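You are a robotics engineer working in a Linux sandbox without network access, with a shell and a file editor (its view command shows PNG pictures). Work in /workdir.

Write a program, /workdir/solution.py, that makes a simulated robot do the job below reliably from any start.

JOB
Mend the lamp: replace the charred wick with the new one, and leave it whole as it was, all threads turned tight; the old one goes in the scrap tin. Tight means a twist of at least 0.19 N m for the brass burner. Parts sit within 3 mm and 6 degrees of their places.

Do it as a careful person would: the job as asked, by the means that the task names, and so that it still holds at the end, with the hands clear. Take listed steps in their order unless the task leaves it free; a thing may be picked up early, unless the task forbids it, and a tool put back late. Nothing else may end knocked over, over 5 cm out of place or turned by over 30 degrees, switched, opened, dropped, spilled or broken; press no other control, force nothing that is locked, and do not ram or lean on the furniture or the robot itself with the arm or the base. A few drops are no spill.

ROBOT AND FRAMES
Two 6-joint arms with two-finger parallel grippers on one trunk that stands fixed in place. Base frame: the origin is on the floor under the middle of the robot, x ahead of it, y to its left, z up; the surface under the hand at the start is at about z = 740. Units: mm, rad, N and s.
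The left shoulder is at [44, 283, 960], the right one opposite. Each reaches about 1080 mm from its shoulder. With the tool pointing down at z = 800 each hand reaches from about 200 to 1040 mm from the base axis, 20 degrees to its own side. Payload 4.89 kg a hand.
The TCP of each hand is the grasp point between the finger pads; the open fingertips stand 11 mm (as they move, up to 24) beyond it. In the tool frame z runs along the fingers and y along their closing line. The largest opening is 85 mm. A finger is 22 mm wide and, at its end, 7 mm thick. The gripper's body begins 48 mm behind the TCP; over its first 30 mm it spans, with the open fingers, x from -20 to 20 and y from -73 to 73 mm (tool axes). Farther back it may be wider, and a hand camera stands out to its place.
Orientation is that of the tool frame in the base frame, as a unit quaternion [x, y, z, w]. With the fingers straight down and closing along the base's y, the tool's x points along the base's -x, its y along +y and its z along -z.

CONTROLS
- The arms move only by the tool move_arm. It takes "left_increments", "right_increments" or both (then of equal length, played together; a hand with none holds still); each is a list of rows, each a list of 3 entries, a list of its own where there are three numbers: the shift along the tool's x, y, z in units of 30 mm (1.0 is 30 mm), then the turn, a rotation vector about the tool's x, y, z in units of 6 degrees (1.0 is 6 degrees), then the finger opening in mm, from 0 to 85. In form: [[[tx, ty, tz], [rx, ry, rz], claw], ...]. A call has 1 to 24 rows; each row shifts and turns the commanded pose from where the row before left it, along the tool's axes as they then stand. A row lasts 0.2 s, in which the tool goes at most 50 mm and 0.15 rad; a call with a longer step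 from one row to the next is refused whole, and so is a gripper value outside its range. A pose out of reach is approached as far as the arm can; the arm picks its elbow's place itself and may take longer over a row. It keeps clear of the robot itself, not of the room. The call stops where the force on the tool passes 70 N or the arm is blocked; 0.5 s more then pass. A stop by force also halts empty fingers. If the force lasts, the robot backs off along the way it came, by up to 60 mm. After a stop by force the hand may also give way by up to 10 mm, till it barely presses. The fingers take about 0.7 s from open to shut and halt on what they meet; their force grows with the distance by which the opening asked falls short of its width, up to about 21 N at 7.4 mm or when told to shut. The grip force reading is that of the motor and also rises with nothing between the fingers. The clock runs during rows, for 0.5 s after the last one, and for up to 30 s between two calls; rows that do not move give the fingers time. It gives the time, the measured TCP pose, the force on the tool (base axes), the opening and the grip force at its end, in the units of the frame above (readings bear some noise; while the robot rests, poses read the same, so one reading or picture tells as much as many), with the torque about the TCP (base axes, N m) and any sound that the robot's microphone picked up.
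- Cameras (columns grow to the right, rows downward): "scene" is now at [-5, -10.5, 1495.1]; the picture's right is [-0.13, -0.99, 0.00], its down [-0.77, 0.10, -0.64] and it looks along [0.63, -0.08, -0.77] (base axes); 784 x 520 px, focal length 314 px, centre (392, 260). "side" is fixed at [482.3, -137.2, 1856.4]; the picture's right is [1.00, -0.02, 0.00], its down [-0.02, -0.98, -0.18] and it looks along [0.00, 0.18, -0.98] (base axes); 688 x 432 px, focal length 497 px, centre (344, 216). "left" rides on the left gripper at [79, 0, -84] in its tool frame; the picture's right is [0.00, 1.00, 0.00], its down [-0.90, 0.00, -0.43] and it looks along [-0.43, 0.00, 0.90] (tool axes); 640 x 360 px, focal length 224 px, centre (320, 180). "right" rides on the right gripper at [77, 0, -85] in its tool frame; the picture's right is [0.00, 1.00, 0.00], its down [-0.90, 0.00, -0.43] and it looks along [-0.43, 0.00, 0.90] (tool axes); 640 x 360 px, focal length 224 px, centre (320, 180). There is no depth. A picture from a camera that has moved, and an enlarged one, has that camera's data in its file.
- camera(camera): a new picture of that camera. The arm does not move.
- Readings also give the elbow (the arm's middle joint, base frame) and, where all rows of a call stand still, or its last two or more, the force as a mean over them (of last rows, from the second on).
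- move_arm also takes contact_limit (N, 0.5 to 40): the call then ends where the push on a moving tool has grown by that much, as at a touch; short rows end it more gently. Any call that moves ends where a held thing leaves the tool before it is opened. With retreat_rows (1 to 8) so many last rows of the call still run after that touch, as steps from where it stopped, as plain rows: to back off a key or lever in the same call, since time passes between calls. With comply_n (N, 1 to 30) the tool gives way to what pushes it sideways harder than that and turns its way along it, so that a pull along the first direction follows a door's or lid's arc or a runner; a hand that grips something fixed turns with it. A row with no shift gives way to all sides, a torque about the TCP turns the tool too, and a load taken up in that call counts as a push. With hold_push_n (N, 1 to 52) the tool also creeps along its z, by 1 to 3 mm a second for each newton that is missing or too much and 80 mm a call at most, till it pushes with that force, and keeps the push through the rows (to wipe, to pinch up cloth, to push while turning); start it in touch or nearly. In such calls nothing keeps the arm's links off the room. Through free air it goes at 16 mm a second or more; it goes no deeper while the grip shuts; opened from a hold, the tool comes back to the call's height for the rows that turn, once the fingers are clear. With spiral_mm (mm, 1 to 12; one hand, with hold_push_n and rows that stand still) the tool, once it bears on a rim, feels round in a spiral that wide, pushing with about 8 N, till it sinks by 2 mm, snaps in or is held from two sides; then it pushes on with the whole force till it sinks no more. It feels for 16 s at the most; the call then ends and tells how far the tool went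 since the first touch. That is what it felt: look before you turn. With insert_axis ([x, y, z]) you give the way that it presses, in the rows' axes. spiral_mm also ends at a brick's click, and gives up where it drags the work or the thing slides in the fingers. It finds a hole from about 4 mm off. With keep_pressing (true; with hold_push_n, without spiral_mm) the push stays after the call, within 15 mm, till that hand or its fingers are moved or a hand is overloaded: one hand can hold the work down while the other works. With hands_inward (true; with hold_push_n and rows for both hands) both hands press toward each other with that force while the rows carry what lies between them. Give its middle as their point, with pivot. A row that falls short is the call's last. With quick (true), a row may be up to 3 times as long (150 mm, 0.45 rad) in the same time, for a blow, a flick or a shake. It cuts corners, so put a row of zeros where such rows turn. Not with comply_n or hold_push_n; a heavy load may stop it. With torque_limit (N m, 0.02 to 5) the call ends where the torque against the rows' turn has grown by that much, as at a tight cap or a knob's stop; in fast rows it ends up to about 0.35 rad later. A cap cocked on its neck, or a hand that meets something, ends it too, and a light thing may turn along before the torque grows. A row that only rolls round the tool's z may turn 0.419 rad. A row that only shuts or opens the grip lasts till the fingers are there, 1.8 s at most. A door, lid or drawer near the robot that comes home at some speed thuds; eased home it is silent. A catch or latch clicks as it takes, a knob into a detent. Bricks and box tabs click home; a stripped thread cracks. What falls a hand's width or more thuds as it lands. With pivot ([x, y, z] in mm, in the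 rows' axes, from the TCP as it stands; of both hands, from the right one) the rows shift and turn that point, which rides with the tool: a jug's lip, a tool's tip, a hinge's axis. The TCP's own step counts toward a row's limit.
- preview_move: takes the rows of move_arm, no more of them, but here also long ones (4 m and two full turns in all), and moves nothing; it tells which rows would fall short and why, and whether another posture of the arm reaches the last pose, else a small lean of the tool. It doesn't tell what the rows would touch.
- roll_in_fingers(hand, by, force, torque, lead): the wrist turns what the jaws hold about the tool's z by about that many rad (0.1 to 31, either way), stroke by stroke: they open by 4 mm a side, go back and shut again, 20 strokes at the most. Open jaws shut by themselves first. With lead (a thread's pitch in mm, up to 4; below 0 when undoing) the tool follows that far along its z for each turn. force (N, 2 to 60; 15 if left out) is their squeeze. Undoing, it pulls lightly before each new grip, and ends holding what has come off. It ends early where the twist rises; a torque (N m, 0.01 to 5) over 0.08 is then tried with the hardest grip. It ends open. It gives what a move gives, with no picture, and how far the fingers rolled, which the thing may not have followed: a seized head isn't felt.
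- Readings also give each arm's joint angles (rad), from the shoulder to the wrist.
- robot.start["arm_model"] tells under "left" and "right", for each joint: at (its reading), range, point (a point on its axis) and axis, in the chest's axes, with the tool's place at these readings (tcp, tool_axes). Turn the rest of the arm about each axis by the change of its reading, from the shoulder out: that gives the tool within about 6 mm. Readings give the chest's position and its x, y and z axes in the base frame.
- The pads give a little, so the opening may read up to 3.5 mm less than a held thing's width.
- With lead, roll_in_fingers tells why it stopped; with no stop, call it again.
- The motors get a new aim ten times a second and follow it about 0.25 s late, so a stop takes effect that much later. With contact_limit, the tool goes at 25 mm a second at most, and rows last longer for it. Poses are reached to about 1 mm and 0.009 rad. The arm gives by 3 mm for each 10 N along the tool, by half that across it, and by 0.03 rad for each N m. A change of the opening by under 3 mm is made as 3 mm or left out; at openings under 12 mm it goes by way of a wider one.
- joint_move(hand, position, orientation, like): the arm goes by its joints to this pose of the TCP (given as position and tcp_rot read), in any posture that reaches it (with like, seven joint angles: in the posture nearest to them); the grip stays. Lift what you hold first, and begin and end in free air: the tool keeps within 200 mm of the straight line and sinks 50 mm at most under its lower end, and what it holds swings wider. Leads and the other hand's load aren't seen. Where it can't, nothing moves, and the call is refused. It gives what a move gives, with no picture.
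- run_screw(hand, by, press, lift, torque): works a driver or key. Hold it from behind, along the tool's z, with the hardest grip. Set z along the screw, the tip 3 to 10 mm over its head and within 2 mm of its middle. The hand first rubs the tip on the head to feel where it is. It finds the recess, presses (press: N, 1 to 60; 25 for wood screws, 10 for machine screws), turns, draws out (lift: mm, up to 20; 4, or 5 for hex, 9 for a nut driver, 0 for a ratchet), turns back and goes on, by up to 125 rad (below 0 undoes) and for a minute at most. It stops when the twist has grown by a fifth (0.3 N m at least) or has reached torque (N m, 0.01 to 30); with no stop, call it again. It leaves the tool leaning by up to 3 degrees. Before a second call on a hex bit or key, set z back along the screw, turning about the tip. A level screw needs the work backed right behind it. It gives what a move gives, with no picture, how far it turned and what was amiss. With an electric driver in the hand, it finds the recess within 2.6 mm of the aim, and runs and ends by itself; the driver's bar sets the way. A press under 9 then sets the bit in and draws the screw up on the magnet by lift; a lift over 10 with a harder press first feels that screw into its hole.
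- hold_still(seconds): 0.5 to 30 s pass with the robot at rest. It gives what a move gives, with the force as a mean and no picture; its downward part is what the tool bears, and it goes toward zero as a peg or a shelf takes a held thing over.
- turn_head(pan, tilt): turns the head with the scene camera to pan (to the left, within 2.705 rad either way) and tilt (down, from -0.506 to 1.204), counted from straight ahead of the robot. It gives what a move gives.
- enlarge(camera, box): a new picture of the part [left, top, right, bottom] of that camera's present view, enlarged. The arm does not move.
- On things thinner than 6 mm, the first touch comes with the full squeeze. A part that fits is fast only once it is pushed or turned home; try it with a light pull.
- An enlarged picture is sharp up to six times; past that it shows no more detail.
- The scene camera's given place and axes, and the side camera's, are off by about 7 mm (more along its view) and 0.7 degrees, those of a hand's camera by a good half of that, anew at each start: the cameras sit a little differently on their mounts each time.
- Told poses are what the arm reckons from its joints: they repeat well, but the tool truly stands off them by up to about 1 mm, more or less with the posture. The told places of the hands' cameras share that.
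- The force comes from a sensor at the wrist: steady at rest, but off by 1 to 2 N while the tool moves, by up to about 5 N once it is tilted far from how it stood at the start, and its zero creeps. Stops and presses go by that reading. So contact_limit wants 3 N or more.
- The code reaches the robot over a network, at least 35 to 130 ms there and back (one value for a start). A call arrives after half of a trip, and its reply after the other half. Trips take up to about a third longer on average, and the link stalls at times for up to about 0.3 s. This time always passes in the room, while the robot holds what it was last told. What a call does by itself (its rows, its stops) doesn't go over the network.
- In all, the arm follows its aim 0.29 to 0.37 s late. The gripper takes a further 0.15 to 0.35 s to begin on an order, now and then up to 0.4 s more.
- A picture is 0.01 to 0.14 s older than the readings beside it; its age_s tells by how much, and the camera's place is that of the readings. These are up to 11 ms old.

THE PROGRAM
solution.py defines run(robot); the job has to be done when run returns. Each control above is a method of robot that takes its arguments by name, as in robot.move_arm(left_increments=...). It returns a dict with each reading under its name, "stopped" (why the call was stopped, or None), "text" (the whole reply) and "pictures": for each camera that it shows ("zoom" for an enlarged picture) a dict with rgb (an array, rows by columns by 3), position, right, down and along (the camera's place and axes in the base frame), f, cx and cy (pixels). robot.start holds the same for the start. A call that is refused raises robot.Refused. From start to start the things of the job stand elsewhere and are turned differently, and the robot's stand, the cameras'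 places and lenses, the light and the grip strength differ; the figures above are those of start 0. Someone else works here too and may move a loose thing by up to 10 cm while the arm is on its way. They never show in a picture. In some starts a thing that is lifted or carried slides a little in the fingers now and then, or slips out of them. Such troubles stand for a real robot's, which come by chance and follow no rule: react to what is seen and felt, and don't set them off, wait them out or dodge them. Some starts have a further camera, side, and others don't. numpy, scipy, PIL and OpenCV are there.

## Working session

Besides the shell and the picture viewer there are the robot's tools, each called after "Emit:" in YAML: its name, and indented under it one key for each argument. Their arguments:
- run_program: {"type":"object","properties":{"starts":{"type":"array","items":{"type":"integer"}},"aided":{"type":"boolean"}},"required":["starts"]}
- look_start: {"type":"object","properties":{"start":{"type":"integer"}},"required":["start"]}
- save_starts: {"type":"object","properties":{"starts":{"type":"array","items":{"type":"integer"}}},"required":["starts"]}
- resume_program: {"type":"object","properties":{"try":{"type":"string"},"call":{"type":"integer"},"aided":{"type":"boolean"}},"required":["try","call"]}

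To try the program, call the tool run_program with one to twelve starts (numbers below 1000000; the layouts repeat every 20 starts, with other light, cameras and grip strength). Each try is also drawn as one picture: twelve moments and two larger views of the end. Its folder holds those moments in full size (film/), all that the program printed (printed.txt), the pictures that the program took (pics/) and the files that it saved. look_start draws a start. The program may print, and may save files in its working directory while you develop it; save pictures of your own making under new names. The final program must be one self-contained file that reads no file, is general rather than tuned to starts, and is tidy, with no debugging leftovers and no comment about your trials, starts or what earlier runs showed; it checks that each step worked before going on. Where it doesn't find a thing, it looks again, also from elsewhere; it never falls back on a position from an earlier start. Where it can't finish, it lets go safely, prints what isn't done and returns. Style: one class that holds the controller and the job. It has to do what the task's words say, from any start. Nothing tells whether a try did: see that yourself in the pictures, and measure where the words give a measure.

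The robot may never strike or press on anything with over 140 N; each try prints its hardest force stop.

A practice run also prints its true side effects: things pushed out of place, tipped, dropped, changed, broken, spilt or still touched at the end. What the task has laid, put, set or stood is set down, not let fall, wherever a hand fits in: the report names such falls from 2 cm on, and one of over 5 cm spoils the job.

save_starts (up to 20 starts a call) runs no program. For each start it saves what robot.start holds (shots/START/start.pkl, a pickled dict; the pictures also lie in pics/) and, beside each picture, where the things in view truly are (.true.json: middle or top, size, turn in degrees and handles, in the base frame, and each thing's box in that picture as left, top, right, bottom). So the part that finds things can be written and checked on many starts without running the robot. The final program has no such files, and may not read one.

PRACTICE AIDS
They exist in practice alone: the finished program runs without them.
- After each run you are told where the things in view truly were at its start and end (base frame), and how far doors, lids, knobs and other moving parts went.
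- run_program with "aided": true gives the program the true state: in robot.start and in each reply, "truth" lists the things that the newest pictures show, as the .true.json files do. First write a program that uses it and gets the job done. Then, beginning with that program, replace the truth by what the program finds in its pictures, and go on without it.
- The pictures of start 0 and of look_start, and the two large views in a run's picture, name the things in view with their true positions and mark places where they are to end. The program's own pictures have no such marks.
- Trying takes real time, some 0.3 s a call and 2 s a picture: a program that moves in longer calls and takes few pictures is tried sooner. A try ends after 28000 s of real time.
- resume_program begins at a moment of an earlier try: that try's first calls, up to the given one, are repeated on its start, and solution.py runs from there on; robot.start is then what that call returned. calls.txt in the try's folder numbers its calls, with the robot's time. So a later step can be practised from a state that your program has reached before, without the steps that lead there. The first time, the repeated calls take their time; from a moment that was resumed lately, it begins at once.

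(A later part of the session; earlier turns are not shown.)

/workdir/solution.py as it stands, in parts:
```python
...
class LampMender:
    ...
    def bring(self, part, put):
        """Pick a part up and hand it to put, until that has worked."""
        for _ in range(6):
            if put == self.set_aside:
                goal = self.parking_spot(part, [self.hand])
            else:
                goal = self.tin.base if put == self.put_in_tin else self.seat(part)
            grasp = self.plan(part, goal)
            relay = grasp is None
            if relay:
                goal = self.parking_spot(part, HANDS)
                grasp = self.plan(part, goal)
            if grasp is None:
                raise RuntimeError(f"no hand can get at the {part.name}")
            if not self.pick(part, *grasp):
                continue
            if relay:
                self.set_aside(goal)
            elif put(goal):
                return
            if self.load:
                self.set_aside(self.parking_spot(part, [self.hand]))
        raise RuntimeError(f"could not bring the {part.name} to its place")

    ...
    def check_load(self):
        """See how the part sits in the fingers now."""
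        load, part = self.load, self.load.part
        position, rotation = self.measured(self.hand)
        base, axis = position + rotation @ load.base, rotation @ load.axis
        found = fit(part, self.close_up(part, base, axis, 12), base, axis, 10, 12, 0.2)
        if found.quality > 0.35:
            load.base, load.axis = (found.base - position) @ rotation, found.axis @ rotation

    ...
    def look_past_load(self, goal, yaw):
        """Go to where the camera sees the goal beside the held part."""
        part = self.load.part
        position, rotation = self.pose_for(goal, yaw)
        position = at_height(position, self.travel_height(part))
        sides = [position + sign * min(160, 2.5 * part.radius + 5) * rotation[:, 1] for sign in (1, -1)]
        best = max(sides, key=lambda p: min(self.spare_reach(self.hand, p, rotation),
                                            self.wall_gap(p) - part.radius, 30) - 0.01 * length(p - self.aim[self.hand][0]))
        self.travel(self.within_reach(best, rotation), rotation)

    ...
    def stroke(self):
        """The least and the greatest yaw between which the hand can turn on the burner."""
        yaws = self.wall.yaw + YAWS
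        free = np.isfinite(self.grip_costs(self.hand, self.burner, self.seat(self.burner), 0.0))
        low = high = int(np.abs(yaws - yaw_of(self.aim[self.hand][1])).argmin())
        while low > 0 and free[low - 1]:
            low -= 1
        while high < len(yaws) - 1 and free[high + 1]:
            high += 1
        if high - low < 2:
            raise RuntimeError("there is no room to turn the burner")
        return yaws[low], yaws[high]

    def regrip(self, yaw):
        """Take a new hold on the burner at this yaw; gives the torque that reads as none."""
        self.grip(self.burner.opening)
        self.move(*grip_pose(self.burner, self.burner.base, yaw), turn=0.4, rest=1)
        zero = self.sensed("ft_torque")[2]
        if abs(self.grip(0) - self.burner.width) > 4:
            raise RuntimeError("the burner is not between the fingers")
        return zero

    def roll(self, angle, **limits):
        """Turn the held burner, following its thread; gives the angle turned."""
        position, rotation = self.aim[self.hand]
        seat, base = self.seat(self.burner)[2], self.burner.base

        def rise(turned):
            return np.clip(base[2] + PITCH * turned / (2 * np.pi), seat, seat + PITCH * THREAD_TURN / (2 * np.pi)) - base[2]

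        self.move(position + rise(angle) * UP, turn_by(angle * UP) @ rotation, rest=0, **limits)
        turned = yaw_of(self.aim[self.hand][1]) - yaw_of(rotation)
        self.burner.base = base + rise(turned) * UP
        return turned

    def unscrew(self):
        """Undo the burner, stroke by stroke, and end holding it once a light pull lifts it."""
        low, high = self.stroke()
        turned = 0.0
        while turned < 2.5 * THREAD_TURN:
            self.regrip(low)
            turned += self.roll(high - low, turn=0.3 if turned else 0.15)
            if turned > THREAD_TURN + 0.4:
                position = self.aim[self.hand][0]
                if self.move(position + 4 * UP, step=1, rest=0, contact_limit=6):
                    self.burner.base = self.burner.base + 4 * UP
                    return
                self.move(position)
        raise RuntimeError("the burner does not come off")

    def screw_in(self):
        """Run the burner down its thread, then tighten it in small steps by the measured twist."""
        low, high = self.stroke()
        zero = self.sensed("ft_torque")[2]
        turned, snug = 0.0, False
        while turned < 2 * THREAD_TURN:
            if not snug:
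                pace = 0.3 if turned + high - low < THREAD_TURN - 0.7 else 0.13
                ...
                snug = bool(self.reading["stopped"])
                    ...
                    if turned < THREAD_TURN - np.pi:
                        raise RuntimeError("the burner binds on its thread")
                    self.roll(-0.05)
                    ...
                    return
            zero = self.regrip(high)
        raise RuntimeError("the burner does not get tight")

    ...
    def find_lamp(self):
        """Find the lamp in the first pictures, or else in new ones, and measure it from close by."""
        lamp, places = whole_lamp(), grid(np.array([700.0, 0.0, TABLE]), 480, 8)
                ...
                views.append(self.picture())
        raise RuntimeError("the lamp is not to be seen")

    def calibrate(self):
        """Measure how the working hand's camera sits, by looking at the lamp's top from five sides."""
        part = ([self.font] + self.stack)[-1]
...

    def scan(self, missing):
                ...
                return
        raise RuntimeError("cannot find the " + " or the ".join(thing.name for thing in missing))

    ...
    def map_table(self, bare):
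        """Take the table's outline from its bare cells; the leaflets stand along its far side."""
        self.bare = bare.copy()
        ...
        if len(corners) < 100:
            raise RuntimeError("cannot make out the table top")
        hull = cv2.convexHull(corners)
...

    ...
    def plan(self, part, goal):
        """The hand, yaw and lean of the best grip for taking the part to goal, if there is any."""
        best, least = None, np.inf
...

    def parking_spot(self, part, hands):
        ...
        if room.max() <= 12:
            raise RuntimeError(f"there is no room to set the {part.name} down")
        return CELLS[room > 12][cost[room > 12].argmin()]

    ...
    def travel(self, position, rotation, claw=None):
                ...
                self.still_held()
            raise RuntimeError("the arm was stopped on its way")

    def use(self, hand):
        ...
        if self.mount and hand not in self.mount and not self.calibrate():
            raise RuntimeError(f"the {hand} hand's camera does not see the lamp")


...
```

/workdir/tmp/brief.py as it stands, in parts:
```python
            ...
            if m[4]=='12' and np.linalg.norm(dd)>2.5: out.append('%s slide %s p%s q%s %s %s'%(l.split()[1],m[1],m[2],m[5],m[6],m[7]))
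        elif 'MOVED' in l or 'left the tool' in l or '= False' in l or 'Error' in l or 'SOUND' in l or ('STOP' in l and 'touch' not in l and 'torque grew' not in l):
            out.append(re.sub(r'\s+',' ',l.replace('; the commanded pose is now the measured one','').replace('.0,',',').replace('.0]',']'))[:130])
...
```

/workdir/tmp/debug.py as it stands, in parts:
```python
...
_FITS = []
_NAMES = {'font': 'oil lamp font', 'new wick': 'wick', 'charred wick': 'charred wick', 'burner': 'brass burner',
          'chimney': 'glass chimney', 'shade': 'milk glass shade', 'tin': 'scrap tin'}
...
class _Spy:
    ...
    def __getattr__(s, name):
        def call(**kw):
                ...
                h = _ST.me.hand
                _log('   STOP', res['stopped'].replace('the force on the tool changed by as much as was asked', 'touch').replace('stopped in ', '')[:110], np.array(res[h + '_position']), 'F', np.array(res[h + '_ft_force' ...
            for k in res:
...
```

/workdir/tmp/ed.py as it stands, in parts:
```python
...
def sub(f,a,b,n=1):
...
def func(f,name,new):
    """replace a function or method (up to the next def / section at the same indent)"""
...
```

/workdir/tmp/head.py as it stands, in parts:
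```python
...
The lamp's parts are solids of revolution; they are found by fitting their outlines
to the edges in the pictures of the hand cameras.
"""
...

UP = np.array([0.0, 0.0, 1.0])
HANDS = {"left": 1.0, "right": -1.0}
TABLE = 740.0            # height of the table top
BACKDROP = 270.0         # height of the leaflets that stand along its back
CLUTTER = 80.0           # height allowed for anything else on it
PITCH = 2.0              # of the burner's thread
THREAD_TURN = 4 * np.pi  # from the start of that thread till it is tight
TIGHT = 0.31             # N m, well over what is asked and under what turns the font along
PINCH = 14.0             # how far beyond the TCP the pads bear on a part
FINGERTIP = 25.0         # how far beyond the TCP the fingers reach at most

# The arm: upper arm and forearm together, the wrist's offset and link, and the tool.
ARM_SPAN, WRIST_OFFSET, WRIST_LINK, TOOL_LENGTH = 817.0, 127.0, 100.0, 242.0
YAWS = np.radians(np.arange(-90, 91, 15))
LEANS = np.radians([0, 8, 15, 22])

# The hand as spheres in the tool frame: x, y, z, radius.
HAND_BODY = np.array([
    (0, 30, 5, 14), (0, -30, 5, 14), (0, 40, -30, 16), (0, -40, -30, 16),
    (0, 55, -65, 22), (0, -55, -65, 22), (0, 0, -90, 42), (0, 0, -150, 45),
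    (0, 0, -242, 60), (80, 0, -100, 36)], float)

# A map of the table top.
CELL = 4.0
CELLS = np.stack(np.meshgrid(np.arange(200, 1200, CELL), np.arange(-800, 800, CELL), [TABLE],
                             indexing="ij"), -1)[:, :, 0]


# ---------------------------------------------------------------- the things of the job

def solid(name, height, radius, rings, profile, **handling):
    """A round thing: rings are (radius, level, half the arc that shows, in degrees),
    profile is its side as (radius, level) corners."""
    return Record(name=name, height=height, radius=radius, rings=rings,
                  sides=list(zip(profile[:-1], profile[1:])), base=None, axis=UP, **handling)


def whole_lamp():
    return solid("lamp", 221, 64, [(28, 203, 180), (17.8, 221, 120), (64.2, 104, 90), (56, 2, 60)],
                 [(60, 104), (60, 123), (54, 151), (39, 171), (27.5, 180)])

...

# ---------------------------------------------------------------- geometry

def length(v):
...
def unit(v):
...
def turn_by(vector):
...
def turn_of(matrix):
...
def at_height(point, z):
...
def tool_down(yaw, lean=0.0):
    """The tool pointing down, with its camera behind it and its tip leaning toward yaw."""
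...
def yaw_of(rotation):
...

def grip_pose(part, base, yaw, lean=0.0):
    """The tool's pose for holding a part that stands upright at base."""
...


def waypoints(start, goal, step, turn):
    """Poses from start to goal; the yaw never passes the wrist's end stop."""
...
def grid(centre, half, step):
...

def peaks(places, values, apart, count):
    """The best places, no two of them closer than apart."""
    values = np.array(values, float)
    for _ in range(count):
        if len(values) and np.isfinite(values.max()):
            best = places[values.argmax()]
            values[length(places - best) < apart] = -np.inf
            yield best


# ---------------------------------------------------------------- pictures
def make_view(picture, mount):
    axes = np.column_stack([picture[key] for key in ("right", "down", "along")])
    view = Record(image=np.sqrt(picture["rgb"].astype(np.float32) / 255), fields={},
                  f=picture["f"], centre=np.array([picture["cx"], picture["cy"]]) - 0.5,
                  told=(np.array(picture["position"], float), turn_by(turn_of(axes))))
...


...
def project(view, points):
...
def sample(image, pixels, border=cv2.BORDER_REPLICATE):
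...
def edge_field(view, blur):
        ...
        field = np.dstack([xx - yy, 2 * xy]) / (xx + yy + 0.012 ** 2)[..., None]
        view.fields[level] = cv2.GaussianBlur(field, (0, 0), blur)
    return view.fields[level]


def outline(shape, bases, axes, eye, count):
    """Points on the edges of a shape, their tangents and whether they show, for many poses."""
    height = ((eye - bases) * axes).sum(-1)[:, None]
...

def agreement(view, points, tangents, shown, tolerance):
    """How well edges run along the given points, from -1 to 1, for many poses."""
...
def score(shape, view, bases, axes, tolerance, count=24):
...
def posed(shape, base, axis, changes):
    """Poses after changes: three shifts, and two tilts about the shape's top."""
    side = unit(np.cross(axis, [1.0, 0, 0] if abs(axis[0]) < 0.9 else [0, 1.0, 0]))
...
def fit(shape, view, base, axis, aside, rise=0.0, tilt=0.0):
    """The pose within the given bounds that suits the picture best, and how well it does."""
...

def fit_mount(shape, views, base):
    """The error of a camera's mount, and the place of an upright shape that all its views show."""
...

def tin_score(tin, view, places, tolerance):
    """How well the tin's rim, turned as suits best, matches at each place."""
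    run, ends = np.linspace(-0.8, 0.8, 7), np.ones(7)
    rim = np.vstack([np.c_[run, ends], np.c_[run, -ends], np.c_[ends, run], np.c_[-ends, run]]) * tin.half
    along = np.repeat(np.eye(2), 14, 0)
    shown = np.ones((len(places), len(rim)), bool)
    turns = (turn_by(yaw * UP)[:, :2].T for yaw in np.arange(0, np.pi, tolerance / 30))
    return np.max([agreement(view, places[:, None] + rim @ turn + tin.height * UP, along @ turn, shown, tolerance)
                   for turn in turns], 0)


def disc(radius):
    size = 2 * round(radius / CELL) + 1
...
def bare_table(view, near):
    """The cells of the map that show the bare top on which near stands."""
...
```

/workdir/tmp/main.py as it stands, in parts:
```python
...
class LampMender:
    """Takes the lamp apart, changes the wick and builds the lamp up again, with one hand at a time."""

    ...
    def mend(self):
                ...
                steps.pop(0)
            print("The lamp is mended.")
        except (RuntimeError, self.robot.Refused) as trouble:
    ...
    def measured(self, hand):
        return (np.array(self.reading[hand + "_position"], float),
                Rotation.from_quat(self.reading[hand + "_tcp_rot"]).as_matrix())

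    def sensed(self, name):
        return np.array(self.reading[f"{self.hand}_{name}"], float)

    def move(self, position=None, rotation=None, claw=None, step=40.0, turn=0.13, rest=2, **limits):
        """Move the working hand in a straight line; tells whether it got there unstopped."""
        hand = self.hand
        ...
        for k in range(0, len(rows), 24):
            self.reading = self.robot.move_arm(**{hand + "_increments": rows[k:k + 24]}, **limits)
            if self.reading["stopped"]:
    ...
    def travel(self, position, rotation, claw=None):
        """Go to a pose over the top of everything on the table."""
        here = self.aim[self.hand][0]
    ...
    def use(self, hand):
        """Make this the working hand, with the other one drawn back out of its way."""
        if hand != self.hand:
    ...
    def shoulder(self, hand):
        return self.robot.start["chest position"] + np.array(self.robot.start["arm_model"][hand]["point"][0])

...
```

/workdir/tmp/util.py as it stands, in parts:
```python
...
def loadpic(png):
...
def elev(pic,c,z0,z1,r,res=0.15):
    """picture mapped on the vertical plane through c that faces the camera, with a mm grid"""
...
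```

View /workdir/tmp/m.png

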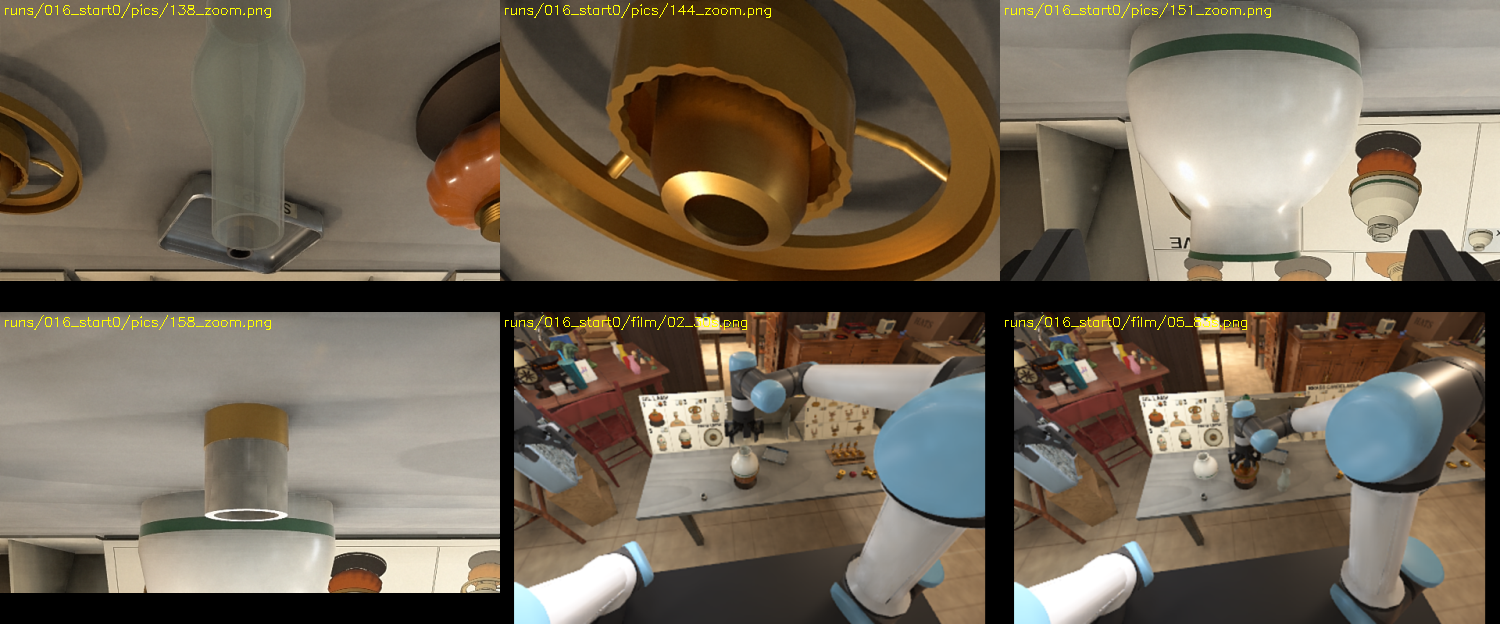

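```bash
cd /workdir; python - <<'E'
import sys; sys.path.insert(0,'tmp')
from util import *
import head as H
mount=np.r_[1.5,-4.0,5.6,np.radians([0.1,0.3,-0.2])]
def P(f):
    p=loadpic(f); v=H.make_view(p,mount); p['position']=v.position; p['right'],p['down'],p['along']=v.axes.T; return p
d='runs/016_start0/pics/'
a=elev(P(d+'151_zoom.png'),[628.7,127.3],730,855,70,0.2)
b=elev(P(d+'138_zoom.png'),[471.8,-232.0],730,885,50,0.248)
cv2.imwrite('tmp/m.png',np.hstack([a[:624],b[:624]]))
E
```

```text
(no output)
```

View /workdir/tmp/m.png

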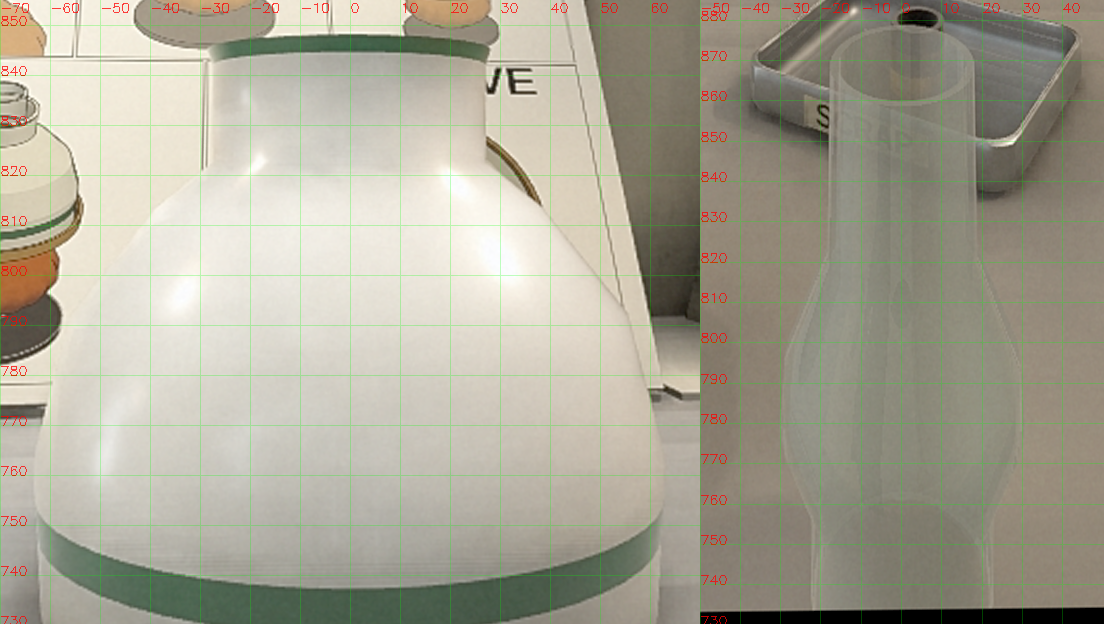

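```bash
cd /workdir/tmp; python - <<'E'
from ed import *
f='head.py'
s=open(f).read()
a=s.index('UP = np.array'); b=s.index('# ---------------------------------------------------------------- geometry')
s=s[:a]+'''UP = np.array([0.0, 0.0, 1.0])
HANDS = {"left": 1.0, "right": -1.0}
TABLE = 740.0            # height of the table top
BACKDROP = 270.0         # height of the leaflets that stand along its back
CLUTTER = 80.0           # height allowed for anything else on it
PITCH = 2.0              # of the burner's thread
THREAD_TURN = 4 * np.pi  # from the start of that thread till it is tight
TIGHT = 0.31             # N m, well over what is asked and under what turns the font along
PINCH = 14.0             # how far beyond the TCP the pads bear on a part
FINGERTIP = 25.0         # how far beyond the TCP the fingers reach at most
HOVER = 65.0             # how far above its grip the hand stops to look at a part
SEEN = 0.33              # the least quality of a fit that counts as seeing the thing
PATIENCE = 12            # how many setbacks are put right before giving up

# The arm: upper arm and forearm together, stretched and folded, the wrist's offset and link, and the tool.
ARM_SPAN, ARM_FOLD, WRIST_OFFSET, WRIST_LINK, TOOL_LENGTH = 817.0, 220.0, 127.0, 100.0, 242.0
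YAWS = np.radians(np.arange(-165, 166, 15))
SLIGHT_LEANS = np.radians([0, 8, 15, 22])

# The hand as spheres in the tool frame: x, y, z, radius.
HAND_BODY = np.array([
    (0, 30, 5, 14), (0, -30, 5, 14), (0, 40, -30, 16), (0, -40, -30, 16),
    (0, 55, -65, 22), (0, -55, -65, 22), (0, 0, -90, 42), (0, 0, -150, 45),
    (0, 0, -242, 60), (80, 0, -100, 36)], float)

# A map of the table top.
CELL = 4.0
CELLS = np.stack(np.meshgrid(np.arange(200, 1200, CELL), np.arange(-800, 800, CELL), [TABLE],
                             indexing="ij"), -1)[:, :, 0]


# ---------------------------------------------------------------- the things of the job
# A profile lists the corners of a thing's side as (radius, level). Rings are its round edges as
# (radius, level, half the arc that shows, in degrees). A part sits seat above the table when it is
# on the lamp, with so much play; the TCP holds it at the level grip, where it is width wide. It
# can be held at up to steepest degrees to its axis, and may come to rest at the given tilts.

def shape(height, radius, rings, contour=()):
    """The edges that a round thing shows."""
    return Record(height=height, radius=radius, rings=rings, sides=list(zip(contour[:-1], contour[1:])))


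def solid(name, profile, rings, contour=(), side_rings=None, seat=0, tilts=(), **handling):
    """A round thing that shows rings and contour from above, and side_rings and its profile from aside."""
    radius, height = np.max(profile, 0)
    above = shape(height, radius, rings, contour)
    aside = shape(height, radius, side_rings, profile) if side_rings else above
    return Record(name=name, profile=np.array(profile), height=height, radius=radius, above=above, aside=aside,
                  seat=seat, tilts=np.radians(tilts), base=None, axis=UP, **handling)


def whole_lamp():
    return shape(221, 64, [(28, 203, 180), (17.8, 221, 120), (64.2, 104, 90), (56, 2, 60)],
                 [(60, 104), (60, 123), (54, 151), (39, 171), (27.5, 180)])


def font():
    return solid("font", [(56, 0), (56, 60), (23, 87), (7, 115)], [(6.8, 115, 180), (19.1, 87, 110), (23, 76, 80)])


def wick(name, width):
    profile = [(12.6, 0), (12.3, 30)]
    return solid(name, profile, [(12.25, 30, 180), (9.5, 30, 180), (12.6, 10, 70), (12.6, 0, 70)], profile,
                 [(12.25, 30, 85), (12.6, 10, 80), (12.6, 0, 85)],
                 seat=87, play=1.0, grip=37, width=width, opening=48, steepest=135, tilts=[90])


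def burner():
    return solid("burner", [(23, 0), (64.2, 14), (64.2, 26), (14.6, 49)],
                 [(9.0, 49, 180), (14.6, 47, 180), (50.8, 17, 180), (62, 26, 180), (64.4, 26, 180)],
                 seat=78, play=1.5, grip=38.4, width=54.2, opening=68, steepest=0, tilts=[18])


def chimney():
    return solid("chimney", [(22.3, 0), (22.3, 18), (29.6, 38), (29.6, 53), (17.8, 82), (17.7, 130)],
                 [(17.8, 130, 180), (15.75, 130, 180), (29.8, 45, 80), (22.5, 0, 45)], [(17.7, 88), (17.7, 128)],
                 [(17.8, 130, 180), (22.3, 0, 180)],
                 seat=91, play=2.0, grip=114, width=34.1, opening=60, steepest=90, tilts=[30, 55, 80, 98.7])


def shade():
    return solid("shade", [(58.5, 0), (60.5, 25), (54.5, 53), (39, 73), (27.4, 82), (27.6, 105)],
                 [(28.03, 105, 180), (24.88, 105, 180), (60.5, 25, 75)], [(60.5, 25), (54.5, 53), (39, 73), (27.5, 82)],
                 [(28, 105, 70), (60.1, 20.5, 60), (59.7, 15, 60), (58.5, 0, 70)],
                 seat=98, play=2.0, grip=103, width=53.6, opening=80, steepest=90, tilts=[25, 55, 102, 117])


def scrap_tin():
    return solid("tin", [(82, 0), (82, 22)], [(82, 22, 180)], half=np.array([64.0, 49.0]), floor=4.0, yaw=0.0)


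'''+s[b:]
open(f,'w').write(s)
func(f,'grip_pose','''
def tilted(axis):
    """The shortest turn from the vertical to axis."""
    side = np.cross(UP, axis) + [1e-7, 0, 0]
    return turn_by(unit(side) * np.arctan2(length(side), axis[2]))


def grip_pose(part, base, axis, yaw, lean):
    """The tool's pose for holding a part; yaw and lean count as if the part stood upright."""
    rotation = tilted(axis) @ tool_down(yaw, lean)
    along, across = (FINGERTIP - PINCH) * np.array([np.cos(lean), abs(np.sin(lean))])
    pinch = base + (part.grip - FINGERTIP + along + across) * axis
    if abs(lean) > 0.5:
        # The fingers' corners must not stand out beyond the side on which the part may lie.
        inward = unit(rotation[:, 2] - np.cos(lean) * -axis)
        pinch = pinch - max(0.0, abs(along) + across + 2 - part.width / 2) * inward
    return pinch - PINCH * rotation[:, 2], rotation


def resting(part, places, tilt, heading):
    """Bases and axes of a part that rests on the given places with its top tilted toward heading."""
    axes = np.stack(np.broadcast_arrays(np.sin(tilt) * np.cos(heading), np.sin(tilt) * np.sin(heading), np.cos(tilt)), -1)
    lift = (part.profile @ [np.sin(tilt), -np.cos(tilt)]).max()
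    return places - part.height / 2 * axes * [1, 1, 0] + lift * UP, axes


def middle(thing):
    return thing.base + thing.height / 2 * thing.axis


def columns(thing):
    """Upright columns that together take in a thing: x, y, radius, top."""
    radii, levels = thing.profile.T
    centres = thing.base + levels[:, None] * thing.axis
    return np.c_[centres[:, :2], radii, centres[:, 2] + radii * length(thing.axis[:2])]
''')
func(f,'peaks','''
def peaks(places, values, apart, count):
    """The indices of the best places, no two of them closer than apart."""
    values = np.array(values, float)
    for _ in range(count):
        if len(values) and np.isfinite(values.max()):
            best = values.argmax()
            values[length(places - places[best]) < apart] = -np.inf
            yield best
''')
sub(f,'''def fit_mount(''','''def aspect(thing, view, base, axis):
    """The edges that a thing at this pose shows in a view."""
    return thing.above if unit(view.position - base - thing.height / 2 * axis) @ axis > 0.6 else thing.aside


def guesses(thing, view, places, tilt):
    """The few poses with this tilt, resting on one of the places, that suit a wide view best."""
    step = np.sqrt(thing.height) * (0.7 if tilt else 0.4)
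    headings = max(1.0, np.pi * thing.height * np.sin(tilt) / step)
    random = np.random.default_rng(0)
    count = int(len(places) * (CELL / step) ** 2 * headings) + 1
    spots = random.choice(places, count) + random.uniform(-0.5, 0.5, (count, 3)) * [CELL, CELL, 0]
    bases, axes = resting(thing, spots, tilt, random.uniform(-np.pi, np.pi, count))
    edges = thing.aside if tilt > 0.9 else thing.above
    values = score(edges, view, bases, axes, step, 12)
    return [fit(edges, view, bases[k], axes[k], 2 * step, 0, 0.2 if tilt else 0) for k in peaks(spots, values, 4 * step, 3)]


def band_is_uppermost(wick, view, base, axis):
    """Whether the brass band of a wick shows at the end that axis points to."""
    outward = unit(np.cross(axis, np.cross(view.position - base, axis)))
    levels = np.linspace(2, 8, 7)[:, None]
    ends = [sample(view.image, project(view, base + wick.radius * outward + level * axis)).mean(0)
            for level in (levels, wick.height - levels)]
    lower, upper = (red - blue for red, _, blue in ends)
    return upper > lower + 0.05


def fit_mount(''')
func(f,'tin_score','''
def tin_score(tin, view, places, tolerance):
    """How well the tin's rim matches at each place, and the yaw at which it does so best."""
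    run, ends = np.linspace(-0.8, 0.8, 7), np.ones(7)
    rim = np.vstack([np.c_[run, ends], np.c_[run, -ends], np.c_[ends, run], np.c_[-ends, run]]) * tin.half
    along = np.repeat(np.eye(2), 14, 0)
    shown = np.ones((len(places), len(rim)), bool)
    yaws = np.arange(0, np.pi, tolerance / 30)
    values = np.array([agreement(view, places[:, None] + rim @ turn + tin.height * UP, along @ turn, shown, tolerance)
                       for turn in (turn_by(yaw * UP)[:, :2].T for yaw in yaws)])
    return values.max(0), yaws[values.argmax(0)]
''')
E
cat > t10.py <<'E'
from util import *
import head as H, time
from head import *
def draw(view,shape,base,axis,im,col=(0,0,255),k=1):
    p,_,s=outline(shape,base[None],axis[None],view.position,36)
    for u in project(view,p[0][s[0]]): cv2.circle(im,tuple(int(x) for x in np.round((np.clip(u,-1e4,1e4)+.5)*k*16)),16,col,-1,cv2.LINE_AA,4)
if __name__=='__main__':
    v=make_view(loadpic('/workdir/runs/015_start1/pics/056_left.png'),np.zeros(6))
    c=chimney(); places=CELLS[(length(CELLS-[703,116,740])<300)&(CELLS[...,0]>560)&(CELLS[...,0]<940)]
    im=cv2.resize((v.image[:,:,::-1]**1.5*255).astype(np.uint8),None,fx=2,fy=2,interpolation=cv2.INTER_CUBIC)
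    al=[]
    for t in np.r_[0,c.tilts]:
        t0=time.time(); g=guesses(c,v,places,t); al+=g
        print(round(np.degrees(t)),round(time.time()-t0,1),[(round(x.quality,2),np.round(x.base+65*x.axis).tolist()) for x in g])
    b=max(al,key=lambda x:x.quality); draw(v,c.aside,b.base,b.axis,im,k=2); cv2.imwrite('m.png',im)
E
python t10.py
```

```text
0 0.3 [(np.float64(0.46), [752.0, 271.0, 805.0]), (np.float64(0.28), [699.0, 79.0, 805.0]), (np.float64(0.27), [692.0, 76.0, 805.0])]
30 1.5 [(np.float64(0.57), [714.0, -168.0, 810.0]), (np.float64(0.62), [745.0, 258.0, 818.0]), (np.float64(0.52), [782.0, 272.0, 810.0])]
55 2.4 [(np.float64(0.41), [809.0, 309.0, 792.0]), (np.float64(0.29), [655.0, 374.0, 787.0]), (np.float64(0.4), [911.0, -48.0, 792.0])]
80 2.6 [(np.float64(0.38), [782.0, 341.0, 775.0]), (np.float64(0.48), [646.0, 157.0, 777.0]), (np.float64(0.36), [712.0, 62.0, 757.0])]
99 2.6 [(np.float64(0.36), [729.0, 59.0, 766.0]), (np.float64(0.39), [812.0, 311.0, 758.0]), (np.float64(0.47), [643.0, 158.0, 751.0])]
```

View /workdir/tmp/m.png

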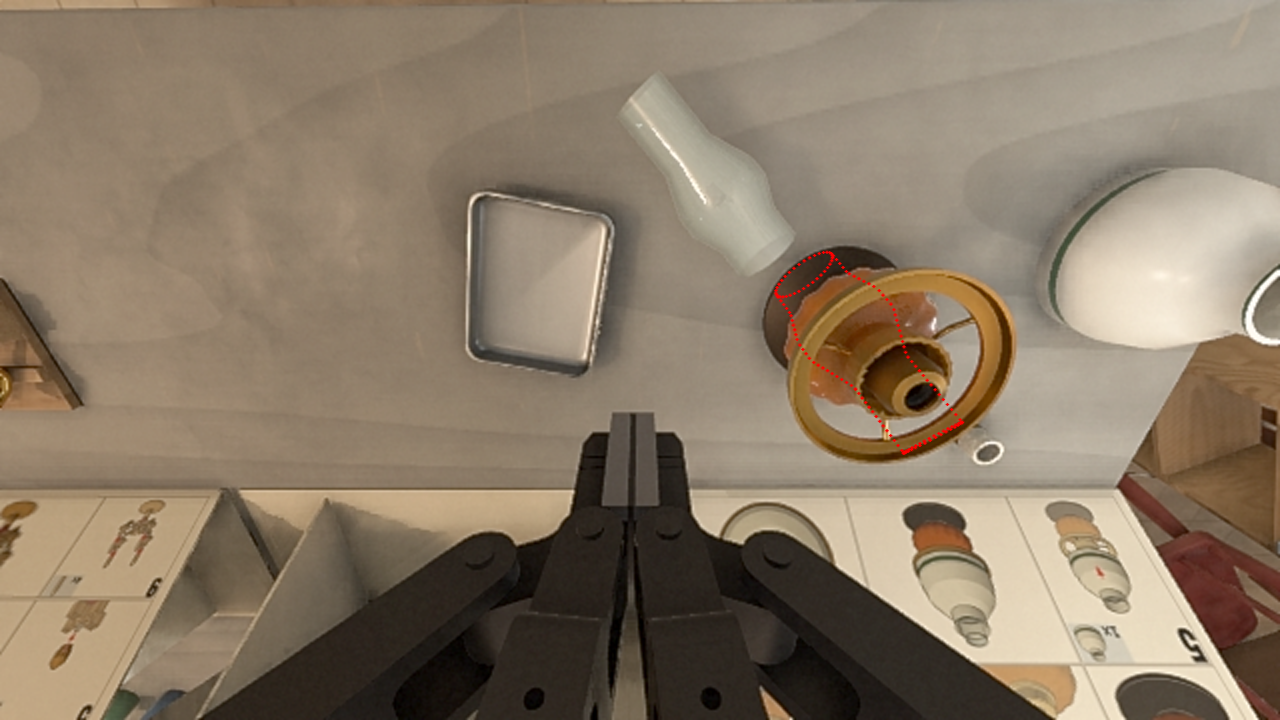

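```bash
cd /workdir/tmp; python - <<'E'
from ed import *
f='head.py'
sub(f,'''fields={},
''','''fields={}, hidden=None,
''')
sub(f,'''        view.fields[level] = cv2''','''        if view.hidden is not None:
            field[view.hidden] = 0
        view.fields[level] = cv2''')
sub(f,'''def outline(''','''def hide(view, things):
    """Leave the edges of these things out of account in a view."""
    mask = np.zeros(view.image.shape[:2], np.uint8)
    for thing in things:
        rings = shape(thing.height, thing.radius, [(radius + 3, level, 180) for radius, level in thing.profile])
        pixels = project(view, outline(rings, thing.base[None], thing.axis[None], view.position, 24)[0][0])
        cv2.fillConvexPoly(mask, cv2.convexHull(np.clip(pixels, -1e4, 1e4).astype(np.int32)), 1)
    view.hidden, view.fields = mask > 0, {}
    return view


def outline(''')
sub(f,'''    return [fit(edges, view, bases[k], axes[k], 2 * step, 0, 0.2 if tilt else 0) for k in peaks(spots, values, 4 * step, 3)]
''','''    for k in peaks(spots, values, 4 * step, 3):
        spot, heading, spread = spots[k], np.arctan2(axes[k, 1], axes[k, 0]), step
        while spread > 1:
            tries = spot + random.normal(size=(300, 3)) * [spread, spread, 0]
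            turns = heading + random.normal(size=300) * 2 * spread / thing.height
            spread *= 0.6
            merits = score(edges, view, *resting(thing, tries, tilt, turns), spread)
            spot, heading = tries[merits.argmax()], turns[merits.argmax()]
        base, axis = resting(thing, spot, tilt, heading)
        yield Record(base=base, axis=axis, quality=merits.max())
''')
# the shape argument of the picture functions must not shadow shape()
s=open(f).read()
a=s.index('def outline(')
import re
s=s[:a]+re.sub(r'\bshape\b(?=[,.)])(?<!\.shape)','form',s[a:]).replace('about the form','about the shape').replace('edges of a form','edges of a shape')
open(f,'w').write(s)
E
grep -n "\.form\|form\b" head.py | head -40
cat > body.py <<'E'
# ---------------------------------------------------------------- the controller and the job

class LampMender:
    """Takes the lamp apart, changes the wick and builds the lamp up again, with one hand at a time."""

    def __init__(self, robot):
        self.robot = robot
        self.reading = robot.start
        self.aim = {hand: self.measured(hand) for hand in HANDS}
        self.claw = {hand: 85.0 for hand in HANDS}
        self.mount = {}      # for each hand, the measured error of its camera's mount
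        self.hand = None     # the hand at work
        self.load = None     # what it holds, with its pose in the tool frame
        self.font, self.tin = font(), scrap_tin()
        self.old_wick, self.new_wick = wick("charred wick", 23.7), wick("new wick", 25.2)
        self.burner, self.chimney, self.shade = burner(), chimney(), shade()
        self.stack = [self.old_wick, self.burner, self.chimney, self.shade]    # what is on the lamp
        self.wanted = [self.new_wick, self.burner, self.chimney, self.shade]   # what is to be on it
        self.things = [self.font, self.tin, self.old_wick] + self.wanted
        self.tight = True        # whether the burner is screwed down
        self.scrapped = False    # whether the charred wick is in the tin
        self.bare = self.top = np.zeros(CELLS.shape[:2], bool)
        self.wall = None

    # ------------------------------------------------------------ the job

    def mend(self):
        try:
            self.find_lamp()
            self.survey()
            self.work()
            print("The lamp is mended.")
        except (RuntimeError, self.robot.Refused) as trouble:
            undone = [f"the {part.name} is not fitted" for part in self.wanted[self.fitted():]] \
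                + ["the charred wick is not in the tin"] * (not self.scrapped)
            print(f"Stopped: {trouble}. Not done: {'; '.join(undone)}.")
        self.withdraw()

    def work(self):
        """Move one part after another, each time the one that the state of things calls for."""
        setbacks = 0
        for _ in range(8 + 3 * PATIENCE):
            step = self.next_step()
            if step is None:
                return
            try:
                self.bring(*step)
            except (RuntimeError, self.robot.Refused) as trouble:
                setbacks += 1
                if setbacks > PATIENCE:
                    raise
                print(f"Setback: {trouble}.")
                self.recover(step[0])
        raise RuntimeError("the parts do not stay in their places")

    def fitted(self):
        """How many parts, from the bottom up, are on the lamp as they should be."""
        right = [part is wanted and self.seated(part) and (self.tight or part is not self.burner)
                 for part, wanted in zip(self.stack, self.wanted)]
        return (right + [False]).index(False)

    def next_step(self):
        """The part to move next and the way to put it down; None when all is done."""
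        done = self.fitted()
        if len(self.stack) > done:
            part = self.stack[-1]
        elif not self.scrapped:
            part = self.old_wick
        elif done < len(self.wanted):
            part = self.wanted[done]
        else:
            return None
        for other in self.wanted:
            if other is not part and other not in self.stack and not self.parked(other):
                return other, self.set_aside
        if part is self.old_wick:
            return part, self.put_in_tin
        due = self.scrapped and part is self.wanted[done] and self.stack[done:] in ([], [part])
        return part, self.put_on_lamp if due else self.set_aside

    def bring(self, part, put):
        """Hand a part to put; if no one grip will do for that, set it down on the way."""
        leans = np.radians(np.arange(-part.steepest, part.steepest + 1, 7.5))
        for put, goal, leans in self.routes(part, put, leans):
            grasp = self.plan(part, goal, leans)
            if grasp:
                self.pick(part, *grasp)
                return put(goal)
        raise RuntimeError(f"no hand can get at the {part.name}")

    def routes(self, part, put, leans):
        """Where the part might go next, best first: how to put it down, its pose there, the grips allowed."""
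        fallen = part.axis[2] < 0.85
        slight = SLIGHT_LEANS[SLIGHT_LEANS <= leans.max()]
        if put == self.put_in_tin:
            floor = self.tin.base + self.tin.floor * UP
            if not fallen:
                yield put, (floor, UP), slight
            for heading in self.wall.yaw + np.array([0, np.pi]):
                yield put, resting(part, floor, np.pi / 2, heading), leans
        elif put == self.put_on_lamp and not fallen:
            yield put, (self.seat(part), UP), slight
        elif not fallen:
            yield put, (self.parking_spot(part, [self.hand]), UP), slight
        spot = self.parking_spot(part, HANDS)
        yield self.set_aside, (spot, UP), leans
        if fallen:
            for side in (1, -1):
                yield self.set_aside, resting(part, spot, part.tilts[-1], self.wall.yaw + side * np.pi / 2), leans

    def recover(self, part):
        """After a setback with this part: free the hand and see where the part is."""
        if self.load:
            try:
                return self.set_aside((self.parking_spot(part, [self.hand]), UP))
            except RuntimeError:
                if self.load:
                    raise
        self.grip(part.opening)
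        self.locate(part)
        below = [other for other in self.stack if other is not part][-1:]
        if below and part not in self.stack and not self.sight(*below):
            self.locate(*below)

    def withdraw(self):
        """End with the hand empty and clear of everything."""
        if self.hand is None:
            return
        try:
            if self.load:
                self.move(at_height(self.aim[self.hand][0], TABLE + 20), step=5, rest=0, contact_limit=4)
        except RuntimeError:
            self.load = None
        if self.claw[self.hand] == 0:
            self.load = None
            self.grip(80)
        position, rotation = self.aim[self.hand]
        self.move(at_height(position, max(position[2], self.travel_height(None, rotation))), step=20, rest=0)
        rotation = tool_down(np.clip(yaw_of(rotation), -1.5, 1.5))
        self.move(self.within_reach(at_height(position, TABLE + 340), rotation), rotation)

    # ------------------------------------------------------------ where things are

    def seat(self, part):
        return self.font.base + part.seat * UP

    def seated(self, thing):
        return thing is self.font or (thing in self.stack and thing.axis is UP and thing.base[2] == TABLE + thing.seat
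                                      and length(thing.base - self.seat(thing)) < 3.5)

    def standing(self, thing):
        return thing.axis is UP and thing.base[2] == TABLE

    def parked(self, part):
        return self.standing(part) and length(part.base - self.font.base) > part.radius + self.burner.radius + 12

    def note(self, thing, base, axis=UP):
        """Remember a thing's pose, and whether that is on the lamp or in the tin."""
        if length(axis - UP) < 0.07:
            for level in (TABLE, TABLE + thing.seat):
                if abs(base[2] - level) < 2.5:
                    base, axis = at_height(base, level), UP
        if self.seated(thing) and axis is UP and base[2] == thing.base[2]:
            shift = base - thing.base
            for part in [self.font] + self.stack:
                part.base = part.base + shift
        thing.base, thing.axis = base, axis
        if thing is self.font or thing is self.tin:
            return
        on_lamp = base[2] > TABLE + 50 and length((middle(thing) - self.font.base)[:2]) < 70
        if on_lamp != (thing in self.stack):
            self.stack = [part for part in self.stack if part is not thing] + [thing] * bool(on_lamp)
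        if thing is self.old_wick and self.tin.base is not None:
            inside = (middle(thing) - self.tin.base) @ turn_by(self.tin.yaw * UP)
            self.scrapped = bool((np.abs(inside) < [*self.tin.half - 8, 26]).all())

    # ------------------------------------------------------------ picking and placing

    def pick(self, part, hand, yaw, lean):
        """Take a part and lift it clear, looking again before each move."""
        def look(aside):
            if not self.sight(part, aside):
                raise RuntimeError(f"the {part.name} is not where it was")
            return grip_pose(part, part.base, part.axis, yaw, lean)

        self.use(hand)
        position, rotation = grip_pose(part, part.base, part.axis, yaw, lean)
        self.travel(position + HOVER * UP, rotation, part.opening)
        planned = position
        position, rotation = look(15)
        if length(position - planned) > 2:
            self.move(position + HOVER * UP, rotation)
        if not self.move(position, rotation, step=5, contact_limit=5):
            raise RuntimeError(f"the hand met something on its way to the {part.name}")
        planned = position
        position, rotation = look(8)
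        if length(position - planned) > 1:
            self.move(position, rotation, step=5, contact_limit=5)
        if abs(self.grip(0) - part.width) > 4:
            raise RuntimeError(f"the {part.name} is not between the fingers")
        look(8)
        if part is self.burner and part in self.stack:
            self.unscrew()
        position, rotation = self.measured(hand)
        self.load = Record(part=part, lean=lean, base=(part.base - position) @ rotation, axis=part.axis @ rotation)
        self.stack = [other for other in self.stack if other is not part]
        if not self.move(at_height(position, max(position[2], self.travel_height(part, rotation))), step=12):
            raise RuntimeError(f"the {part.name} does not lift")

    def load_pose(self):
        position, rotation = self.measured(self.hand)
        return position + rotation @ self.load.base, rotation @ self.load.axis

    def check_load(self):
        """See how the part sits in the fingers now."""
        position, rotation = self.measured(self.hand)
        found = self.examine(self.load.part, *self.load_pose(), 10, 12, 0.2)
        if found.quality > SEEN:
            self.load.base, self.load.axis = (found.base - position) @ rotation, found.axis @ rotation

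    def pose_for(self, base, axis, yaw):
        """The tool's pose at which the held part has this pose."""
        rotation = tilted(axis) @ tool_down(yaw, self.load.lean)
        rotation = turn_by(np.cross(rotation @ self.load.axis, axis)) @ rotation
        return base - rotation @ self.load.base, rotation

    def release_yaw(self, base, axis):
        """The best yaw for setting the held part down at this pose."""
        yaws, costs = self.grip_costs(self.hand, self.load.part, base, axis, self.load.lean)
        costs += np.abs(yaws - yaw_of(self.aim[self.hand][1]))
        if not np.isfinite(costs.min()):
            raise RuntimeError(f"the hand cannot take the {self.load.part.name} there")
        return yaws[costs.argmin()]

    def lower(self, base, axis, overlap=0.0):
        """Lower the held part till it rests at this pose; overlap is how high it may meet something."""
        part, yaw = self.load.part, self.release_yaw(base, axis)
        entry = base + (overlap + 8) * UP
        self.travel(*self.pose_for(entry + 6 * UP, axis, yaw))
        for x, y in ((0, 0), (0, 0), (1, 0), (-1, 0), (0, 1), (0, -1)):
            self.check_load()
            nudge = turn_by(yaw * UP) @ [x, y, 0] * part.play
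            self.move(*self.pose_for(entry + nudge, axis, yaw), rest=0)
            position = self.pose_for(base + nudge, axis, yaw)[0]
            if overlap < 50 or self.move(position + 14 * UP, step=5, rest=0, contact_limit=4):
                self.move(position - 6 * UP, step=2.5, rest=0, contact_limit=6 if overlap else 4)
            if self.measured(self.hand)[0][2] < position[2] + (2 if axis is UP else 4):
                part.base, part.axis = base, axis
                return
            self.move(self.pose_for(entry + nudge, axis, yaw)[0], step=12)
        raise RuntimeError(f"the {part.name} does not go down into its place")

    def let_go(self):
        """Open, draw the fingers up off the part and see how it rests."""
        part, self.load = self.load.part, None
        self.grip(part.opening)
        self.move(self.aim[self.hand][0] + HOVER * UP, step=12)
        found = self.examine(part, part.base, part.axis, 6, 6, 0.12)
        if found.quality < SEEN:
            raise RuntimeError(f"the {part.name} is not where it was put")
        self.note(part, found.base, found.axis)

    def set_aside(self, goal):
        self.bare &= length(CELLS - at_height(goal[0], TABLE)) > 15
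        self.lower(*goal)
        self.let_go()

    def put_in_tin(self, goal):
        base, axis = goal
        offset = base - self.tin.base
        self.travel(*self.pose_for(base + 125 * UP, axis, self.release_yaw(base, axis)))
        if not self.sight(self.tin):
            self.locate(self.tin)
        self.lower(self.tin.base + offset, axis, 12)
        self.let_go()

    def put_on_lamp(self, goal):
        part = self.load.part
        below = self.burner if self.burner in self.stack else self.font
        self.look_past_load(goal[0])
        if not self.sight(below):
            self.locate(below)
            self.look_past_load(self.seat(part))
            if not (self.sight(below) and self.seated(below)):
                raise RuntimeError("the lamp is not to be seen")
        rest = self.seat(part) + (part is self.burner) * PITCH * THREAD_TURN / (2 * np.pi) * UP
        highest = max(thing.base[2] + thing.height for thing in [self.font] + self.stack)
        self.lower(rest, UP, highest - rest[2])
        if part is self.burner:
            self.screw_in()
        else:
            self.let_go()

    def look_past_load(self, goal):
        """Go to where the camera sees the goal beside the held part."""
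        part = self.load.part
        position, rotation = self.pose_for(goal, UP, self.release_yaw(goal, UP))
        position = at_height(position, self.travel_height(part, rotation))
        sides = [position + sign * min(160, 2.5 * part.radius + 5) * rotation[:, 1] for sign in (1, -1)]
        best = max(sides, key=lambda p: min(self.spare_reach(self.hand, p, rotation), self.wall_gap(p) - part.radius, 30)
                   - 0.01 * length(p - self.aim[self.hand][0]))
        self.travel(self.within_reach(best, rotation), rotation)

    # ------------------------------------------------------------ the thread

    def stroke(self):
        """The least and the greatest yaw between which the hand can turn on the burner."""
        yaws, costs = self.grip_costs(self.hand, self.burner, self.seat(self.burner), UP, 0.0)
        free = np.isfinite(costs) & (np.abs(yaws - self.wall.yaw) < 1.6)
        low = high = int(np.where(free, np.abs(yaws - yaw_of(self.aim[self.hand][1])), np.inf).argmin())
        while free[low - 1]:
            low -= 1
        while free[high + 1]:
            high += 1
        if high - low < 2:
            raise RuntimeError("there is no room to turn the burner")
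        return yaws[low], yaws[high]

    def regrip(self, yaw):
        """Take a new hold on the burner at this yaw; gives the torque that reads as none."""
        self.grip(self.burner.opening)
        self.move(*grip_pose(self.burner, self.burner.base, UP, yaw, 0.0), turn=0.4)
        zero = self.sensed("ft_torque")[2]
        if abs(self.grip(0) - self.burner.width) > 4:
            raise RuntimeError("the burner is not between the fingers")
        return zero

    def roll(self, angle, **limits):
        """Turn the held burner, following its thread; gives the angle turned."""
        position, rotation = self.aim[self.hand]
        seat, base = self.seat(self.burner)[2], self.burner.base

        def rise(turned):
            return np.clip(base[2] + PITCH * turned / (2 * np.pi), seat, seat + PITCH * THREAD_TURN / (2 * np.pi)) - base[2]

        self.move(position + rise(angle) * UP, turn_by(angle * UP) @ rotation, rest=0, **limits)
        turned = yaw_of(self.aim[self.hand][1]) - yaw_of(rotation)
        self.burner.base = base + rise(turned) * UP
        return turned

    def unscrew(self):
        """Undo the burner, stroke by stroke, and end holding it once a light pull lifts it."""
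        left = THREAD_TURN + 0.4 if self.tight else -0.1
        while left > -2 * THREAD_TURN:
            if left < 0:
                position = self.aim[self.hand][0]
                if self.move(position + 4 * UP, step=1, rest=0, contact_limit=6):
                    self.burner.base = self.burner.base + 4 * UP
                    return
                self.move(position)
            low, high = self.stroke()
            self.regrip(low)
            pace, self.tight = 0.15 if self.tight else 0.3, False
            left -= max(self.roll(high - low, turn=pace), 0.5)
        raise RuntimeError("the burner does not come off")

    def screw_in(self):
        """Run the burner down its thread, then tighten it in small steps by the measured twist."""
        low, high = self.stroke()
        load, self.load = self.load, None
        self.stack.append(self.burner)
        zero = self.sensed("ft_torque")[2]
        turned, snug = 0.0, False
        while turned < 2 * THREAD_TURN:
            if not snug:
                pace = 0.3 if turned + high - low < THREAD_TURN - 0.7 else 0.13
                turned -= self.roll(low - yaw_of(self.aim[self.hand][1]), turn=pace, torque_limit=0.12)
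                snug = bool(self.reading["stopped"])
            while snug and yaw_of(self.aim[self.hand][1]) > low + 0.04:
                turned -= self.roll(-0.04)
                if self.sensed("ft_torque")[2] - zero > TIGHT:
                    if turned < THREAD_TURN - np.pi:
                        raise RuntimeError("the burner binds on its thread")
                    self.roll(-0.05)
                    self.burner.base, self.tight, self.load = self.seat(self.burner), True, load
                    return self.let_go()
            zero = self.regrip(high)
        raise RuntimeError("the burner does not get tight")

    # ------------------------------------------------------------ looking

    def picture(self):
        mount = self.mount.get(self.hand, np.zeros(6))
        return make_view(self.robot.camera(camera=self.hand)["pictures"][self.hand], mount)

    def close_up(self, form, base, axis, margin):
        """A view from the working hand, enlarged to show a shape at this pose with a margin round it."""
        hand, start = self.hand, self.robot.start
        mount = self.mount.get(hand, np.zeros(6))
        view = make_view(start["pictures"][hand], mount)
        (p0, r0), (p1, r1) = self.measured(hand, start), self.measured(hand)
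        view.position, view.axes = p1 + r1 @ r0.T @ (view.position - p0), r1 @ r0.T @ view.axes
        points = outline(form, base[None], axis[None], view.position, 24)[0][0]
        pixels, size = project(view, points), np.array(view.image.shape[1::-1])
        border = margin * view.f / length(points - view.position).mean()
        half = np.clip(np.ptp(pixels, axis=0) / 2 + border, 30, size / 2)
        centre = np.clip((pixels.min(0) + pixels.max(0)) / 2, half, size - half)
        box = np.r_[centre - half, centre + half].astype(int).tolist()
        return make_view(self.robot.enlarge(camera=hand, box=box)["pictures"]["zoom"], mount)

    def examine(self, thing, base, axis, aside, rise=0.0, tilt=0.0):
        """The best fit of a thing, within these bounds of a pose, to a new close-up."""
        view = self.close_up(thing.aside, base, axis, aside + 4)
        if thing is self.tin:
            places = grid(base, aside + 20, 2.5)
            values, yaws = tin_score(thing, view, places, 1.5)
            return Record(base=places[values.argmax()], axis=UP, yaw=yaws[values.argmax()], quality=values.max())
        found = fit(aspect(thing, view, base, axis), view, base, axis, aside, rise, tilt)
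        if thing is self.new_wick and band_is_uppermost(thing, view, found.base, found.axis):
            found.base, found.axis = found.base + thing.height * found.axis, -found.axis
        return found

    def accept(self, thing, found):
        if found.quality > SEEN:
            self.note(thing, found.base, found.axis)
            if thing is self.tin:
                thing.yaw = found.yaw
        return found.quality > SEEN

    def sight(self, thing, aside=15):
        """Measure a thing's pose near where it was; tells whether it is there."""
        freedom = () if self.seated(thing) or self.standing(thing) else (6, 0.15)
        return self.accept(thing, self.examine(thing, thing.base, thing.axis, aside, *freedom))

    def find_lamp(self):
        """Find the lamp in the first pictures, or else in new ones, and measure it from close by."""
        lamp, places = whole_lamp(), grid(np.array([700.0, 0.0, TABLE]), 480, 8)
        views = [make_view(picture, np.zeros(6)) for camera, picture in self.robot.start["pictures"].items()
                 if camera != "side"]
        for attempt in range(3):
            values = sum(score(lamp, view, places, UP, 5, 16) for view in views)
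            for place in places[list(peaks(places, values, 80, 2))]:
                for part in [self.font] + self.stack:
                    part.base = place + part.seat * UP
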